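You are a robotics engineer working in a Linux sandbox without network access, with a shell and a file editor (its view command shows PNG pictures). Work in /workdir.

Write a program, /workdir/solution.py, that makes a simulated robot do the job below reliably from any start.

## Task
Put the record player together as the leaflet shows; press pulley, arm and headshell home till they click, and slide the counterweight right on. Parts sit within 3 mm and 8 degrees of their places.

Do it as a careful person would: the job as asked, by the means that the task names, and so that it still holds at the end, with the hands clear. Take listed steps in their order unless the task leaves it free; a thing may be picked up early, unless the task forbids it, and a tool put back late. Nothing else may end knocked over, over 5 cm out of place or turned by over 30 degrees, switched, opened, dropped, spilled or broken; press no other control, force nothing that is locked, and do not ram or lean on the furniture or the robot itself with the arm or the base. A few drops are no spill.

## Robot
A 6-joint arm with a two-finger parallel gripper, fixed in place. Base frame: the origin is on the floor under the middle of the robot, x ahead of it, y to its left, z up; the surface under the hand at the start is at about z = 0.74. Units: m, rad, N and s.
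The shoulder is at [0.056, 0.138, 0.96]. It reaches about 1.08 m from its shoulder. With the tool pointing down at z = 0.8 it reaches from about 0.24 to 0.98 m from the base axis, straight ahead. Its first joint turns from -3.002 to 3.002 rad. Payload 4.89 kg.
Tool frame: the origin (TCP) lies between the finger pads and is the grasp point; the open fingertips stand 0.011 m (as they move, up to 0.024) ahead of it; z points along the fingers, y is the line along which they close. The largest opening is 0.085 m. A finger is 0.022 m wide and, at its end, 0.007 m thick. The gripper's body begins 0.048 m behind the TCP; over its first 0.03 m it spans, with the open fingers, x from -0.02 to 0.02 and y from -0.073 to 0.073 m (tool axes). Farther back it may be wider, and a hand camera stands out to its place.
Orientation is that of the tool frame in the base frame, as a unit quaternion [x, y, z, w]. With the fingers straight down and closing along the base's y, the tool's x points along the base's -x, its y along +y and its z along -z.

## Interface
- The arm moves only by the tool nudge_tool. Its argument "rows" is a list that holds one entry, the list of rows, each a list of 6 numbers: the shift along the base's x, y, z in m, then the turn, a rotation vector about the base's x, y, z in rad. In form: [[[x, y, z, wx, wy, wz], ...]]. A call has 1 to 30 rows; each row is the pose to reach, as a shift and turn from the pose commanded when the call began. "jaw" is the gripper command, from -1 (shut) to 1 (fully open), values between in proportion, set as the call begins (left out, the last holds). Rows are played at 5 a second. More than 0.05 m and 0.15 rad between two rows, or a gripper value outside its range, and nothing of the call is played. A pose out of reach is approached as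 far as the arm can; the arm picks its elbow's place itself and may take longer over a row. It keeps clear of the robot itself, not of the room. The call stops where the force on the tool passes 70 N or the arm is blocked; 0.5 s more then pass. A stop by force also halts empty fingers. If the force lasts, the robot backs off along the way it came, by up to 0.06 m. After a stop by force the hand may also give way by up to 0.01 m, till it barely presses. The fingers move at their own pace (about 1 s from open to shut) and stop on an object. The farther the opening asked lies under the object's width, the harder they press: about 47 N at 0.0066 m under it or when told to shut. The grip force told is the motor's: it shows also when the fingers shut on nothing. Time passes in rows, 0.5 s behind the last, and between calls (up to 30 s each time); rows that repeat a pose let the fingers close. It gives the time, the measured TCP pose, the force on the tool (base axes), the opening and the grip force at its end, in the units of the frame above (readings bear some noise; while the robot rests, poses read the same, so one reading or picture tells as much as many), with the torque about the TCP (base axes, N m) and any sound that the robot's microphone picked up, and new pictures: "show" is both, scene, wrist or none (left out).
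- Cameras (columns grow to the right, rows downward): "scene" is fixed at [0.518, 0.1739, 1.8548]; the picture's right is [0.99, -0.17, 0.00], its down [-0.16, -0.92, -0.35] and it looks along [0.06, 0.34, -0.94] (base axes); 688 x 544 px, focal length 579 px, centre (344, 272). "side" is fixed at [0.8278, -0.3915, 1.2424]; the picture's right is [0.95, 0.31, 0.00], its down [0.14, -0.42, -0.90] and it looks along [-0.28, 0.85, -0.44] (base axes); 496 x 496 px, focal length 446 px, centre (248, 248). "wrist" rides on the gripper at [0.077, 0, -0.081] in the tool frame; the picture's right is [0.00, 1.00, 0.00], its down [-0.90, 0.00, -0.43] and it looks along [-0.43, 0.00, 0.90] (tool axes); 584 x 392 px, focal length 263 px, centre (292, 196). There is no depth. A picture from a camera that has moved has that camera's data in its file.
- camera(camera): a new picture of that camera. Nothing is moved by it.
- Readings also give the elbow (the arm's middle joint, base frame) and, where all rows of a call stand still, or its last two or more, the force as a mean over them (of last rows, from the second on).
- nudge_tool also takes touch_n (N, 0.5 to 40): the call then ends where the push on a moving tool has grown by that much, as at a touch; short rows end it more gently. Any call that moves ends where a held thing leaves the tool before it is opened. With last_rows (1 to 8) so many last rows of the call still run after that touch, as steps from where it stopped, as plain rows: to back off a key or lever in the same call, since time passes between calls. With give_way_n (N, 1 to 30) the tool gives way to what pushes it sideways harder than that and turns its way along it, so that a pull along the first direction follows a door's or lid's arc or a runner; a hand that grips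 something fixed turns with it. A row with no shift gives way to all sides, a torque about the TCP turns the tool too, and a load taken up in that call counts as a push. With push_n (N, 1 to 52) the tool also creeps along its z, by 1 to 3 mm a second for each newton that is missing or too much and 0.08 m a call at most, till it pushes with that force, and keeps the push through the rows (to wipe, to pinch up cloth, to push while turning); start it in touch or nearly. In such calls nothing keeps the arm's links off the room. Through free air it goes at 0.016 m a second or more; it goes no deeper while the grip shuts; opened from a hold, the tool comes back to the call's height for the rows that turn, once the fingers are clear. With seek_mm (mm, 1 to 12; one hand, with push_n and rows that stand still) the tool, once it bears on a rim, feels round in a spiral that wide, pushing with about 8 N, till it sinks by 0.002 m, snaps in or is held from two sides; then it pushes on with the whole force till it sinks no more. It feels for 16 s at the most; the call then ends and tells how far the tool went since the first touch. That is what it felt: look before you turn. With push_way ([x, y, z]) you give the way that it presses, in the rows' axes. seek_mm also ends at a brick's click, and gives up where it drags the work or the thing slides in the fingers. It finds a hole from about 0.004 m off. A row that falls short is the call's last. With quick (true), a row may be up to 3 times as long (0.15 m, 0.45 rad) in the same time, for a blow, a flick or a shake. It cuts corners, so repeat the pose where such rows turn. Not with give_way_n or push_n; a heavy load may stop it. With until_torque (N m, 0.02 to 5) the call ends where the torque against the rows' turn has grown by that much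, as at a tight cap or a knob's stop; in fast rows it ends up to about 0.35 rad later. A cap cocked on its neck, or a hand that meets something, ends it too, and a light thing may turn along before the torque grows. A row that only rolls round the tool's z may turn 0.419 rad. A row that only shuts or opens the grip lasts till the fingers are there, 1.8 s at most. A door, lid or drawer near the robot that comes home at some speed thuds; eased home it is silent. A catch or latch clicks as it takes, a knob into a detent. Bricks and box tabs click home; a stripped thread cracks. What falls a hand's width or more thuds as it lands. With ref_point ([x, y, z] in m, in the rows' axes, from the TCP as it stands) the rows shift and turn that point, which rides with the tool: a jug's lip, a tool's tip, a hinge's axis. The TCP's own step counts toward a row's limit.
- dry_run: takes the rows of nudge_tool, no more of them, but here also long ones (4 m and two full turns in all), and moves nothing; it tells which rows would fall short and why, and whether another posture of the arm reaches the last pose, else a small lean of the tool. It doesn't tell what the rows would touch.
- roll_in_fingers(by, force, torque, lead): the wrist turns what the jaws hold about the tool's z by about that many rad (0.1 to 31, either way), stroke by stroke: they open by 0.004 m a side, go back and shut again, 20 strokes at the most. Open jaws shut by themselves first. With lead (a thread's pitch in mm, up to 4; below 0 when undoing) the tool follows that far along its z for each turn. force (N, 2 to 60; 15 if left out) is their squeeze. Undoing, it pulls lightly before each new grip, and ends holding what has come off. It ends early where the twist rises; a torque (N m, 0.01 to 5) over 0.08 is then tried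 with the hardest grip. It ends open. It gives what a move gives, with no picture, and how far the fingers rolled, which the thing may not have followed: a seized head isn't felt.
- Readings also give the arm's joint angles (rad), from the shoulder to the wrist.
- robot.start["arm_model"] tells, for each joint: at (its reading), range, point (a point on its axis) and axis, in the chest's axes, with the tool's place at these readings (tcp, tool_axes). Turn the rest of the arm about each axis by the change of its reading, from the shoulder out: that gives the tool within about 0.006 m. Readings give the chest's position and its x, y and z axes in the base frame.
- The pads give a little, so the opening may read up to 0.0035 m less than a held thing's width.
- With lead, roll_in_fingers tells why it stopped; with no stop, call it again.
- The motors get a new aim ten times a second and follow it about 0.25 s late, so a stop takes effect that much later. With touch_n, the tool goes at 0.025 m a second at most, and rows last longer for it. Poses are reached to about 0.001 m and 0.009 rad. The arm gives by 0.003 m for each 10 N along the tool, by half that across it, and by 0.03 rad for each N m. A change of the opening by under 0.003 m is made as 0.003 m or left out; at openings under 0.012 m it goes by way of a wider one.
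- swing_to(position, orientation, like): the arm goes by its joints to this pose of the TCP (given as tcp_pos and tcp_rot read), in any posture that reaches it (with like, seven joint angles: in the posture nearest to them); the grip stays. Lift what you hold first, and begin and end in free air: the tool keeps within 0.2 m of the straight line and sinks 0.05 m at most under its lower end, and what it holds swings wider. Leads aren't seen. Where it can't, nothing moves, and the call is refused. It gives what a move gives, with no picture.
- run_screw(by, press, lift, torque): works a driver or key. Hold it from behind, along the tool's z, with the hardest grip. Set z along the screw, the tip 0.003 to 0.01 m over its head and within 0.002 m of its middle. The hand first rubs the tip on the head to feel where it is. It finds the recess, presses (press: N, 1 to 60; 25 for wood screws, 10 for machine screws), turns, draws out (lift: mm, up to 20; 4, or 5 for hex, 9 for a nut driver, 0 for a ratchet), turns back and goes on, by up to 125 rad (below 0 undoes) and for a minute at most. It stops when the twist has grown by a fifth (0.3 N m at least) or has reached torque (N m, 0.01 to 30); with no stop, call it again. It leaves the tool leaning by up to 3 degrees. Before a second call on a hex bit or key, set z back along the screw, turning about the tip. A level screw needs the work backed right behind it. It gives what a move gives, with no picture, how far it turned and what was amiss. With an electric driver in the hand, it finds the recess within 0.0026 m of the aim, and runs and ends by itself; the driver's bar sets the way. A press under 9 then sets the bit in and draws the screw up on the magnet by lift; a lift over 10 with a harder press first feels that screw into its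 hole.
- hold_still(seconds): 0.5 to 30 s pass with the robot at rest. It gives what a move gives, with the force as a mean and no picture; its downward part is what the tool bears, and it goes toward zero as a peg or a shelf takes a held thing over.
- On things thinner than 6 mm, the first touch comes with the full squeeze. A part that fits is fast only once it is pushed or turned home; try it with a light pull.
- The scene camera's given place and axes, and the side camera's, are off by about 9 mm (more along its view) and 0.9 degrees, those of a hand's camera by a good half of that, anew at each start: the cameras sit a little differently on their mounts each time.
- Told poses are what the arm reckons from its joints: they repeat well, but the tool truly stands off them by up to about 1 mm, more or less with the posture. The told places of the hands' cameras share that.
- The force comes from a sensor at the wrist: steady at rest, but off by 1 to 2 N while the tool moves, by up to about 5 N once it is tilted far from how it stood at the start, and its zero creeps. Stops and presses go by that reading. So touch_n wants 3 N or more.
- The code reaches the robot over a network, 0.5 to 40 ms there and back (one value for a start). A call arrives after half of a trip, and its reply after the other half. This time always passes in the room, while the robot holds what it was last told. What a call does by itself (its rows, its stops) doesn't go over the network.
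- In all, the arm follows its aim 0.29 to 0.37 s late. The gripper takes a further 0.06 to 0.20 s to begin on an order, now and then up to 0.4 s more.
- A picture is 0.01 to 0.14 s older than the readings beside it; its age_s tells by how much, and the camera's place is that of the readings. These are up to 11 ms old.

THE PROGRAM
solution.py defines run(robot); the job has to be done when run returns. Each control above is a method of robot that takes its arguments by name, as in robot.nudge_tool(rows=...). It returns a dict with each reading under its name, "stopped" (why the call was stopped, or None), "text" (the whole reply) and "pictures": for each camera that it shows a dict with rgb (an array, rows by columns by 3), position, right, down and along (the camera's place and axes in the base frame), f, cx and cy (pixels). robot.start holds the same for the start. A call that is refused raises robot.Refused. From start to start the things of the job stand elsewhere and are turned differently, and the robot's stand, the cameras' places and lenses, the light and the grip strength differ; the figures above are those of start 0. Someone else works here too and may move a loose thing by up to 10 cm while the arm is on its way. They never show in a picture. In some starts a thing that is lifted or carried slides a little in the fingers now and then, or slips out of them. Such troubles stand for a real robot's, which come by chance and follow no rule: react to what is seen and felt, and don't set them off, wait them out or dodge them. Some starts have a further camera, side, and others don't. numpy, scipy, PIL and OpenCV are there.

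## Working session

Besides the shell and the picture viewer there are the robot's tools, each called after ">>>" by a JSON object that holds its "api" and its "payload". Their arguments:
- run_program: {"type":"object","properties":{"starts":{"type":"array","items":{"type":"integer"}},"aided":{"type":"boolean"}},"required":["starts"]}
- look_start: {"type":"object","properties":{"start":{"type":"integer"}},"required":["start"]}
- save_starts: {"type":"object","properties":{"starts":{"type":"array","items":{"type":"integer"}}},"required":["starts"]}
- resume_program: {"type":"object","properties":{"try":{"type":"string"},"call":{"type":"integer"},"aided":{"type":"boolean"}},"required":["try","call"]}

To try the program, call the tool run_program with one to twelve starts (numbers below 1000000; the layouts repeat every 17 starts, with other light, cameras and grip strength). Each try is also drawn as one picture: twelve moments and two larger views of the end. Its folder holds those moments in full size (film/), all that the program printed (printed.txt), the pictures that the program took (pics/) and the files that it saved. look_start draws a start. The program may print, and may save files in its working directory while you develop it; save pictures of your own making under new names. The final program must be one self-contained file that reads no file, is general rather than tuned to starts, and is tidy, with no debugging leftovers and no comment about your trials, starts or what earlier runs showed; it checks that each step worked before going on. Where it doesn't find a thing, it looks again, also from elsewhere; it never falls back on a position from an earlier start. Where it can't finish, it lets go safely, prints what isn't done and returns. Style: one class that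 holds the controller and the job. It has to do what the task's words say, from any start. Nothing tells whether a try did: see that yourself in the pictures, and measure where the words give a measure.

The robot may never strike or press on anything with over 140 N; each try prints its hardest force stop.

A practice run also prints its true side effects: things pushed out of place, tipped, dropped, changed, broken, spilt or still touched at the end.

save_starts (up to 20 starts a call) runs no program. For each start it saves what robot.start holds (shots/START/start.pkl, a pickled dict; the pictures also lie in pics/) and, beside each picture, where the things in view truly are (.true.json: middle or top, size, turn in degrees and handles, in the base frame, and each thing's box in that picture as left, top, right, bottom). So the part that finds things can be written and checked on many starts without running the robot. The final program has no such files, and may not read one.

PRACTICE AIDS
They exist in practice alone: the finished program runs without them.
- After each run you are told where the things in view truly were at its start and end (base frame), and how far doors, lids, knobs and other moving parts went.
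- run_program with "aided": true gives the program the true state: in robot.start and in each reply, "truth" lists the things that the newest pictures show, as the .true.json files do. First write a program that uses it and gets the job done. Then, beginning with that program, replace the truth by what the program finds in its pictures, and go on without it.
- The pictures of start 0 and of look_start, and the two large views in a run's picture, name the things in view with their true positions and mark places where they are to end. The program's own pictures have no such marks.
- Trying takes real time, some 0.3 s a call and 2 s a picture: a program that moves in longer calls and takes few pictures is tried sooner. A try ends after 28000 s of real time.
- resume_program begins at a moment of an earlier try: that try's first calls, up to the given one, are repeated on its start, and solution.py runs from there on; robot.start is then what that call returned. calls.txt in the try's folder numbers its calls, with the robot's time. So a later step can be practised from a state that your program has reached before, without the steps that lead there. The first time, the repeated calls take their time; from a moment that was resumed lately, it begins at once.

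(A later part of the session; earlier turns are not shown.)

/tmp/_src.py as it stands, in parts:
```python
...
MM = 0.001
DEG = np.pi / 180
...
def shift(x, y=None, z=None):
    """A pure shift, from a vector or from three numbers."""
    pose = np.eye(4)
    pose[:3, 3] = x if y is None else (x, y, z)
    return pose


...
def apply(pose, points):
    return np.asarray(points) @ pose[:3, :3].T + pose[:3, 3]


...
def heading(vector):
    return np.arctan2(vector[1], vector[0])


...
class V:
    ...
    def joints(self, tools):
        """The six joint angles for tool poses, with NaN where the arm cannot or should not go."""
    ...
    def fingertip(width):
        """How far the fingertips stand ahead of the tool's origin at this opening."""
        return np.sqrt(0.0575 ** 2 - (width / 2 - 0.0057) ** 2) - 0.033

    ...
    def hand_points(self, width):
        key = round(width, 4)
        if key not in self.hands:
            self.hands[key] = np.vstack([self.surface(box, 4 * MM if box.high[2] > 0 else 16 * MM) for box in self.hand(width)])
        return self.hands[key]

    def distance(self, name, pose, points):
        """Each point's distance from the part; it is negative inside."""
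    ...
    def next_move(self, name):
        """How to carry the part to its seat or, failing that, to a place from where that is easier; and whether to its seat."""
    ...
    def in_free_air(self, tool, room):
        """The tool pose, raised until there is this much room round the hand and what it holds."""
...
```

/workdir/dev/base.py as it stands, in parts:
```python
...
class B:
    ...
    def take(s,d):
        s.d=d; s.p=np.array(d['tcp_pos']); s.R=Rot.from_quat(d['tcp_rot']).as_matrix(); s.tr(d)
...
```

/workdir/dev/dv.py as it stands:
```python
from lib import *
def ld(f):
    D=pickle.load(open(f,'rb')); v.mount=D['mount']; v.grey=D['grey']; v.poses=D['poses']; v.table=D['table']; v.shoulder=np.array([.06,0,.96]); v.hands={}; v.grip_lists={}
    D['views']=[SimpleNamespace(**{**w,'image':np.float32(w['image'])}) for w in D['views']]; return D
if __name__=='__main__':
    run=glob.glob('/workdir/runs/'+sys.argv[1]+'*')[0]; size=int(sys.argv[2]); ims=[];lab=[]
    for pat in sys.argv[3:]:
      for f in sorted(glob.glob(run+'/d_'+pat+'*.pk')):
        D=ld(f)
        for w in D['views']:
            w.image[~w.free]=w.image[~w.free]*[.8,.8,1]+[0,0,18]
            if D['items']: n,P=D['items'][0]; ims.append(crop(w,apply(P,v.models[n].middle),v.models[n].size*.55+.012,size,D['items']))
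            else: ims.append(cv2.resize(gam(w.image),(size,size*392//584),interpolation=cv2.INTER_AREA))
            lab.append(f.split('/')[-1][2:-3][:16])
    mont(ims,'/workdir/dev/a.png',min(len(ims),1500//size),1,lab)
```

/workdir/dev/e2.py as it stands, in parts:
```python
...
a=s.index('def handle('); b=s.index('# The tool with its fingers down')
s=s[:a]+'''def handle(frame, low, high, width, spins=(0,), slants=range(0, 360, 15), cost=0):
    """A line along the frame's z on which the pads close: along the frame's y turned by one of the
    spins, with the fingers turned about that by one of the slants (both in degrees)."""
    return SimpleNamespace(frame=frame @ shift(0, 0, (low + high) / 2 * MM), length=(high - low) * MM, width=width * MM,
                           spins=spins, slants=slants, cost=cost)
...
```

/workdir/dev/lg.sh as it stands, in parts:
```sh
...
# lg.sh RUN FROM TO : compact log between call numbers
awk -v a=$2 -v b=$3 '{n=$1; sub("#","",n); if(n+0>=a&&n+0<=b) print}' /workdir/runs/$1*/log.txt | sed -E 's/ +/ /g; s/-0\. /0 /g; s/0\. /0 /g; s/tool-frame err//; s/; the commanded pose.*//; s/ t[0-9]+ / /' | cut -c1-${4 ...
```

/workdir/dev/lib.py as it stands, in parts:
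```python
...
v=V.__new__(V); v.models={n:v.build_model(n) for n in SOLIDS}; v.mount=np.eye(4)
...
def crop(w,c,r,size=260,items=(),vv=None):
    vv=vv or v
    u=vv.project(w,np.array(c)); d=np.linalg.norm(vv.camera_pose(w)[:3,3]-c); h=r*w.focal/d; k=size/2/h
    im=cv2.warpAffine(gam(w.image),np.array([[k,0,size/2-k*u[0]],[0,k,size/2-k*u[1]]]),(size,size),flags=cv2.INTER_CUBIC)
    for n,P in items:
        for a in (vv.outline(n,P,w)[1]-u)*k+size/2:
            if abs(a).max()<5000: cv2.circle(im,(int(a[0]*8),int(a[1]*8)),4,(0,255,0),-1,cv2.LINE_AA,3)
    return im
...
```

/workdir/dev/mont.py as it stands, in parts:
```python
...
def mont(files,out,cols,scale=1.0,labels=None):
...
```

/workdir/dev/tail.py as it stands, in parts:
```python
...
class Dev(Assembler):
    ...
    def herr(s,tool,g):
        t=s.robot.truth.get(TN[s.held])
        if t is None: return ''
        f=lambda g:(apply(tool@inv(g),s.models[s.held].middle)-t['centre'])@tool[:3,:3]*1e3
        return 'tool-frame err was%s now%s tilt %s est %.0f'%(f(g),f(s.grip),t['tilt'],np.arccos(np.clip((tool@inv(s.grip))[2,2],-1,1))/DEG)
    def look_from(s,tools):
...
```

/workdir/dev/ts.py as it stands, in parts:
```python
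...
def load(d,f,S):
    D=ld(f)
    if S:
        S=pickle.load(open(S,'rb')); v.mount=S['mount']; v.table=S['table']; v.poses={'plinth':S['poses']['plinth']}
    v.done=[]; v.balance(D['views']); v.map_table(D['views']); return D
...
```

View /workdir/dev/a.png

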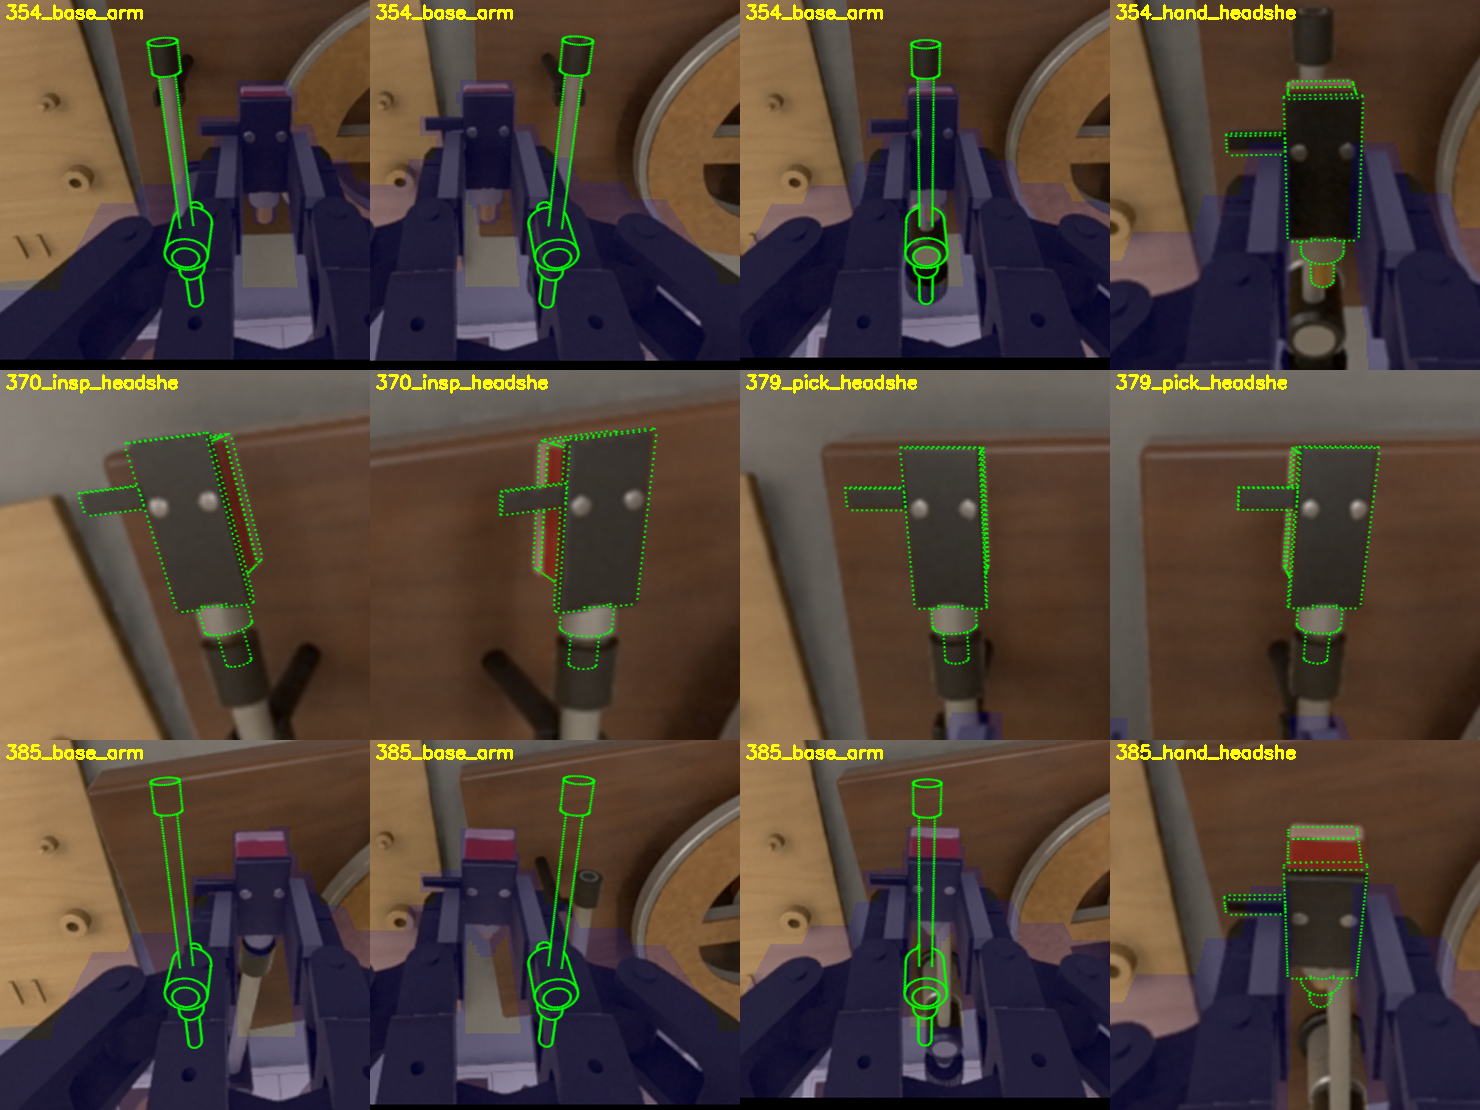

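```bash
cd /workdir; grep -E "^ *(311|312|313|314|327|328|342|343)\b" runs/017_start59/calls.txt | cut -c1-400; head -5 runs/017_start59/calls.txt | cut -c1-300; cd dev; export OMP_NUM_THREADS=1 OPENBLAS_NUM_THREADS=1; python3 dv.py 017_start59 490 305_insp 314_pick 344_pick; cat t7.py; cat ed.py
```

```text
311 631.7 s camera
312 634.0 s nudge_tool
313 637.4 s nudge_tool
314 638.5 s nudge_tool
327 664.6 s nudge_tool
328 667.7 s nudge_tool
342 694.9 s nudge_tool
343 698.0 s nudge_tool
1 5.2 s nudge_tool
2 6.2 s nudge_tool
3 6.2 s camera
4 9.5 s nudge_tool
5 9.6 s camera
from dv import *
S=pickle.load(open(sorted(glob.glob('/workdir/runs/013_start39/state_*'))[-1],'rb')); vars(v).update(S)
def show(n):
    t0=time.time(); p,i=v.next_move(n)
    if p is None: print(n,'NONE','%.0fs'%(time.time()-t0)); return
    print(n,'grip',(inv(p.grip)[:3,3]*1e3).round(),'cost %.1f slants %d %d w%.0f o%.0f r%.0f seat %d %.0fs'%(p.cost,*[np.arccos(np.clip(-(x@p.grip)[2,2],-1,1))/DEG for x in(p.take,p.leave)],p.width*1e3,p.opening*1e3,p.release*1e3,i,time.time()-t0),'leave up',p.leave[2,:3].round(2)); return p,i
if __name__=='__main__':
  for n in SEATS: print(n,len(v.grips(n)[0]))
  show('pulley')
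import re
def sub(f,a,b,cnt=1):
    s=open('/workdir/src/'+f).read(); assert a in s,(f,a); open('/workdir/src/'+f,'w').write(s.replace(a,b) if cnt==0 else s.replace(a,b,cnt))
def fn(f,name,new):
    """replace a whole method"""
    s=open('/workdir/src/'+f).read(); m=re.search(r'(    @staticmethod\n)?    def '+name+r'\(.*?(?=\n\n    (def |@|# --)|\Z)',s,re.S); assert m,name
    open('/workdir/src/'+f,'w').write(s[:m.start()]+new.strip('\n')+s[m.end():]+('' if m.end()<len(s) else '\n'))
```

View /workdir/dev/a.png

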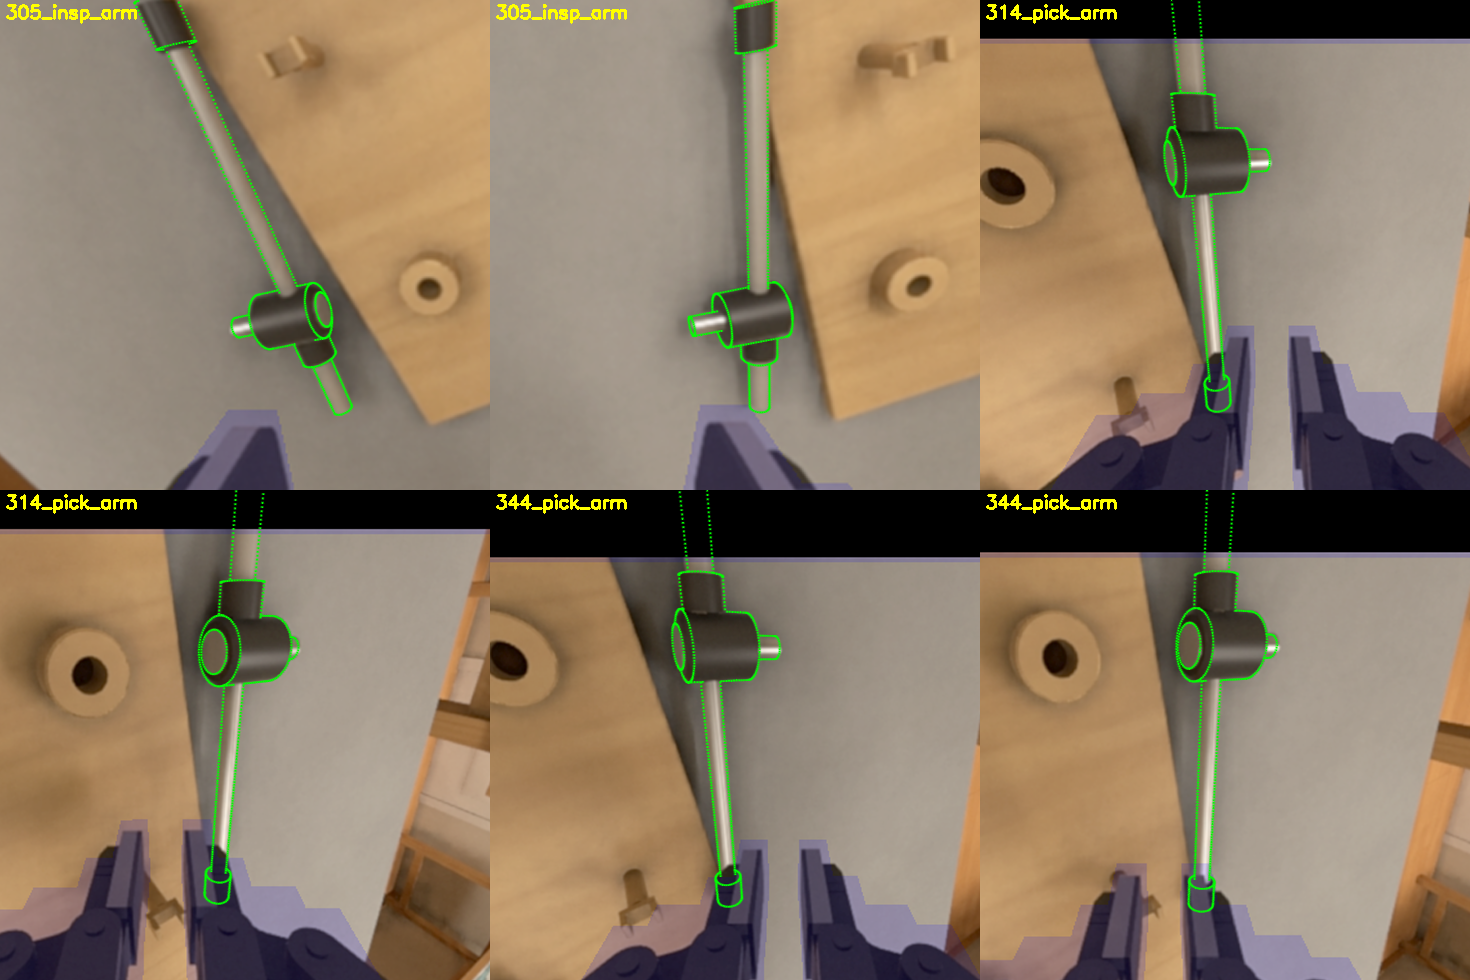

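```bash
cd /workdir/dev; export OMP_NUM_THREADS=1 OPENBLAS_NUM_THREADS=1; cat > t8.py <<'E'
from dv import *
S=pickle.load(open(glob.glob('/workdir/runs/017_start59/state_30*_arm.pk')[0],'rb')); vars(v).update(S)
D=ld('/workdir/runs/017_start59/d_314_pick_arm.pk'); print(D['truth'].keys(), v.table)
t=D['truth'].get('parts board'); print(t, v.poses['tray'][:3,3], heading(v.poses['tray'][:3,0])/DEG)
p,i=v.next_move('arm'); G=p.take@p.grip; print(G,p.opening)
pts=v.hand_points(p.opening)
for back in (0,2,4,6):
    T=G@shift(0,0,-back*MM); W=apply(T,pts)
    print(back,'table',(W[:,2].min()-v.table)*1e3,{n:round(v.distance(n,P,W).min()*1e3,1) for n,P in v.poses.items() if v.distance(n,P,W).min()<.03})
ims=[crop(w,G[:3,3],.07,490,[('tray',v.poses['tray'])]) for w in D['views']]
D2=ld('/workdir/runs/017_start59/d_305_insp_arm.pk'); ims+=[crop(w,G[:3,3],.07,490,[('tray',v.poses['tray'])]) for w in D2['views'][:1]]
mont(ims,'/workdir/dev/a.png',3,1,['']*3)
E
python3 t8.py; ls ../runs/017_start59/film | head -20
```

```text
dict_keys(['walnut plinth', 'spoked platter', 'cork mat', 'spindle hub', 'idler wheel', 'spindle weight', 'counterweight', 'motor pulley', 'pickup arm', 'headshell', 'parts board', 'record player leaflet', 'peg stand']) 0.7404945394628732
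{'name': 'parts board', 'centre': [0.778, 0.393, 0.762], 'size': [0.23, 0.3, 0.044], 'yaw': -46.0, 'tilt': 0, 'foot_top_z': [0.74, 0.784]} [0.78 0.39 0.74] -45.59041693259145
[[ 0.84  0.49  0.24  0.89]
 [ 0.55 -0.72 -0.42  0.33]
 [-0.04  0.49 -0.87  0.77]
 [ 0.    0.    0.    1.  ]] 0.014
0 table 1.037560027926654 {'tray': np.float64(1.6), 'arm': np.float64(3.1)}
2 table 2.784628090887864 {'tray': np.float64(2.1), 'arm': np.float64(3.0)}
4 table 4.531696153849185 {'tray': np.float64(1.5), 'arm': np.float64(3.1)}
6 table 6.278764216810395 {'tray': np.float64(2.2), 'arm': np.float64(3.1)}
00_0s.png
01_27s.png
02_89s.png
03_150s.png
04_191s.png
05_238s.png
06_332s.png
07_420s.png
08_527s.png
09_660s.png
10_912s.png
11_1062s.png
```

View /workdir/dev/a.png

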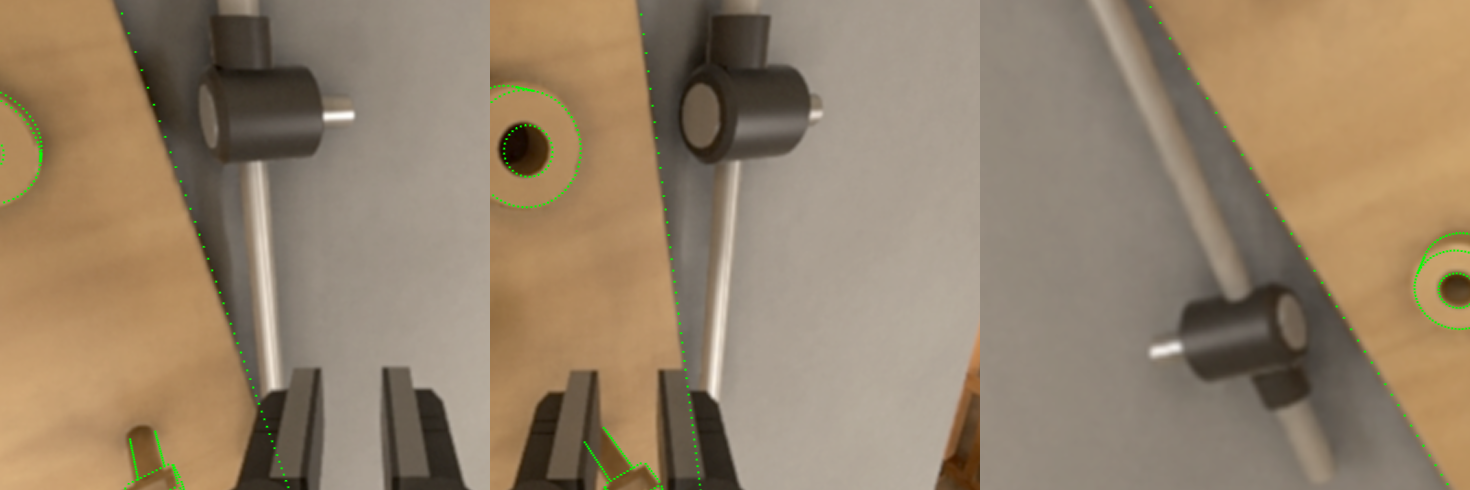

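```bash
cd /workdir/runs; for d in 012_* 013_* 017_*; do echo "== $d"; awk '/plan headshell/{c++} c==1' $d/log.txt | grep -E "inhand|creep|push_n|snap|misfit" | head -9 | sed -E 's/ +/ /g; s/tool-frame err//; s/; the commanded pose.*//; s/ t[0-9]+ / /; s/p\[[^]]*\]//; s/inspect.*//; s/was\[[^]]*\]//' | grep -v -E "^#[0-9]+ *$" | tail -n +2| cut -c1-100 | tr '\n' ';' | cut -c1-520; echo; done; grep -h "plan arm" 01[237]_*/log.txt | sed -E 's/ +/ /g; s/#[0-9]+ t[0-9]+ plan arm//' | grep "w8\|w9" | sort -u | cut -c1-80 | head -30
```

```text
== 012_start34

== 012_start35

== 012_start40

== 012_start41

== 012_start42

== 013_start37
#355 inhand 0.72 [-1.1 0.6 -0.3 0. 0.3 -0.4]   now[0.3 1.2 0.9] tilt 90 est 0; #358 {'touch_n': 6} n13  F[ 1. -1. 0.1] w17.3 heard: snap | stopped in row 13: touch;#358 creep short 3.8 [ 1. -1. 0.1];

== 013_start38
#577 inhand 0.72 [-0.2 0.6 0.4 -0. 0.3 0.4]   now[-0.1 0.9 0.8] tilt 90 est 0; #580 {'touch_n': 6} n13  F[-0.9 0.5 -0.3] w17.3 heard: snap | stopped in row 13: touch;#580 creep short 3.5 [-0.9 0.5 -0.3];

== 013_start39

== 013_start44
#728 inhand 0.67 [-0.1 0.4 -0.1 0. 0.1 0. ]   now[-0.1 0.7 0.6] tilt 90 est 0; #731 {'touch_n': 6} n13  F[-0.1 0.4 -0.1] w17.1 heard: snap | stopped in row 13: touch;#731 creep short 3.5 [-0.1 0.4 -0.1];#758 creep short 0.2 [0. 0. 0.4];#766 inhand 0.76 [-0.2 0.4 0.9 -0. 0.7 0. ]   now[-1.2 -0.3 0.9] tilt 0 est 0;#769 creep short 2.9 [ 0.4 -0.3 -2.3];

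== 013_start45
#416 inhand 0.61 [-0.7 0.5 0. 0. -0.4 0. ]   now[0.2 0.7 0.2] tilt 92 est 0; #419 {'touch_n': 6} n13  F[ 0. -0.7 0.1] w17.6 heard: snap | stopped in row 13: touch;#419 creep short 3.9 [ 0. -0.7 0.1];

== 017_start57
#374 inhand 0.57 [-1.4 -0.6 0. 0. 0.3 -0.1]   now[-0. -0.9 0.7] tilt 90 est 0; #377 {'touch_n': 6} n13  F[-0.6 0.4 -0.1] w17.2 heard: snap | stopped in row 13: touch;#377 creep short 4.0 [-0.6 0.4 -0.1];#385 base arm 0.84 [-0.3 0.2 0.1 0.2 -0. -0. ] then misfit [0. 0.5 0.4];#390 base plinth 0.72 [-0. -0. -0. 0. 0. 0.] then misfit [-0.3 0.8 0.1];

== 017_start58
#352 inhand 0.69 [-0.6 0.3 0.2 0. 0.2 0.1]   now[-0.4 0.1 1.1] tilt 90 est 1; #355 {'touch_n': 6} n13  F[ 0.4 -0.1 -0.9] w17.6 heard: snap | stopped in row 13: touch;#355 creep short 4.3 [ 0.4 -0.1 -0.9];#362 base arm 0.84 [-0.3 0.2 -0.2 0. 0. 0.2] then misfit [-0.1 0.5 0.6];#367 base plinth 0.61 [-0.5 0.3 -0. 0. 0. 0. ] then misfit [-0.3 0.3 0.1];

== 017_start59

== 017_start60
#354 inhand 0.56 [-0.5 0.4 2.1 0. -3.6 -0.3]   now[0.6 0. 0.5] tilt 97 est 4;#357 creep short 7.3 [ 0.9 1.1 -0.3]; #358 {'push_n': 12} n15  F[-8.5 -8.2 3.4] w17.5 ; #359 {'push_n': 9} n8  F[-8.4 -6. 3.4] w17.5 ; #360 {'push_n': 13} n8  F[-8.7 -8.6 3.7] w17.5 ; #361 {'push_n': 17} n8  F[-11. -9.6 4.2] w17.5 ; #362 {'push_n': 21} n8  F[-16.5 -13.1 6.3] w17.5 ;

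== 017_start63

 grip [-32. 0. 19.] b5 cost 4.4 slants 28 59 w8 o14 r24 seat 1 1s
 grip [-44. 0. 18.] cost 2.2 slants 3 0 w8 o24 r24 seat 0 10s
 grip [27. 0. 21.] cost 4.4 slants 46 44 w8 o12 r24 seat 1 1s
 grip [32. 0. 19.] b5 cost 3.5 slants 29 59 w8 o14 r24 seat 1 1s
 grip [32. 0. 19.] cost 3.8 slants 30 59 w8 o18 r24 seat 1 5s
 grip [32. 0. 21.] b4 cost 3.9 slants 37 60 w8 o12 r24 seat 1 6s
 grip [32. 0. 21.] b4 cost 4.7 slants 42 44 w8 o14 r24 seat 1 1s
 grip [32. 0. 21.] b4 cost 4.7 slants 43 44 w8 o14 r24 seat 1 1s
 grip [32. 0. 21.] b4 cost 4.8 slants 42 44 w8 o14 r24 seat 1 1s
 grip [32. 0. 21.] b4 cost 4.8 slants 43 44 w8 o12 r24 seat 1 1s
 grip [32. 0. 21.] b4 cost 4.8 slants 44 44 w8 o12 r24 seat 1 1s
 grip [32. 0. 21.] b4 cost 4.9 slants 43 44 w8 o12 r24 seat 1 1s
 grip [41. -0. 19.] cost 3.4 slants 43 45 w9 o13 r25 seat 1 1s
 grip [41. 0. 18.] cost 3.2 slants 43 45 w9 o15 r25 seat 1 1s
 grip [41. 0. 19.] b5 cost 2.7 slants 29 59 w9 o25 r25 seat 1 2s
 grip [41. 0. 19.] b5 cost 2.9 slants 45 44 w9 o19 r25 seat 1 4s
 grip [41. 0. 19.] cost 3.0 slants 44 44 w9 o15 r25 seat 1 2s
 grip [41. 0. 19.] cost 3.3 slants 42 45 w9 o13 r25 seat 1 1s
 grip [44. 0. 19.] b5 cost 4.4 slants 28 59 w8 o14 r24 seat 1 1s
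 grip [44. 0. 19.] cost 3.4 slants 29 59 w9 o13 r25 seat 1 0s
 grip [45. -0. 21.] cost 1.8 slants 1 0 w8 o24 r24 seat 0 7s
 grip [47. 0. 19.] b5 cost 2.9 slants 42 44 w9 o19 r25 seat 1 1s
```

```bash
cd /workdir/dev; export OMP_NUM_THREADS=1 OPENBLAS_NUM_THREADS=1; cat > t8.py <<'E'
from dv import *
S=pickle.load(open(glob.glob('/workdir/runs/017_start59/state_30*_arm.pk')[0],'rb')); vars(v).update(S)
D=ld('/workdir/runs/017_start59/d_351_insp_arm.pk'); v.poses['arm']=D['items'][0][1]
for k in range(4):
    p,i=v.next_move('arm'); G=p.take@p.grip; v.shunned.append(G); v.width=p.opening
    print(p.cost,v.joints(G),G[:3,2])
    level=shift(apply(G,v.fingertip(p.width)*Z)-G[:3,3])@G
    for a in (.03,-.03): 
        T=level@shift(-.03,a,-.075); print('  ',v.joints(T),v.joints(v.in_free_air(T,.016)))
    T=G@shift(0,0,-.035); print('  ',v.joints(T),v.joints(v.in_free_air(T,.004)))
E
python3 t8.py
```

```text
3.4413334708087158 [ 0.35  1.24  0.65 -0.09  2.05  2.88] [ 0.23 -0.4  -0.88]
   [ 0.34  1.08  0.82 -0.09  2.05  2.86] [ 0.34  1.08  0.82 -0.09  2.05  2.86]
   [ 0.4   1.09  0.85 -0.06  2.05  2.93] [ 0.4   1.09  0.85 -0.06  2.05  2.93]
   [ 0.37  1.2   0.64 -0.08  2.05  2.9 ] [ 0.37  1.2   0.64 -0.08  2.05  2.9 ]
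4.310124151862478 [ 0.35  1.24  0.65 -0.09  2.05 -0.26] [ 0.23 -0.4  -0.88]
   [ 0.41  1.34  0.36 -0.06  2.05 -0.19] [ 0.41  1.33  0.35 -0.06  2.05 -0.19]
   [ 0.36  1.35  0.26 -0.08  2.05 -0.26] [ 0.36  1.35  0.26 -0.08  2.05 -0.26]
   [ 0.37  1.2   0.64 -0.08  2.05 -0.24] [ 0.37  1.2   0.64 -0.08  2.05 -0.24]
4.351791895027706 [ 0.41  1.24  0.76 -0.12  2.31  2.9 ] [ 0.35 -0.58 -0.73]
   [ 0.42  1.08  0.93 -0.12  2.31  2.92] [ 0.42  1.08  0.93 -0.12  2.31  2.92]
   [nan nan nan nan nan nan] [nan nan nan nan nan nan]
   [ 0.44  1.2   0.76 -0.1   2.31  2.94] [ 0.44  1.2   0.76 -0.1   2.31  2.94]
4.729406857992758 [ 0.35  1.26  0.6  -0.09  2.05  2.88] [ 0.23 -0.4  -0.88]
   [ 0.34  1.1   0.78 -0.09  2.05  2.87] [ 0.34  1.1   0.78 -0.09  2.05  2.87]
   [ 0.4   1.11  0.82 -0.06  2.05  2.93] [ 0.4   1.11  0.82 -0.06  2.05  2.93]
   [ 0.37  1.22  0.59 -0.08  2.05  2.9 ] [ 0.37  1.22  0.59 -0.08  2.05  2.9 ]
```

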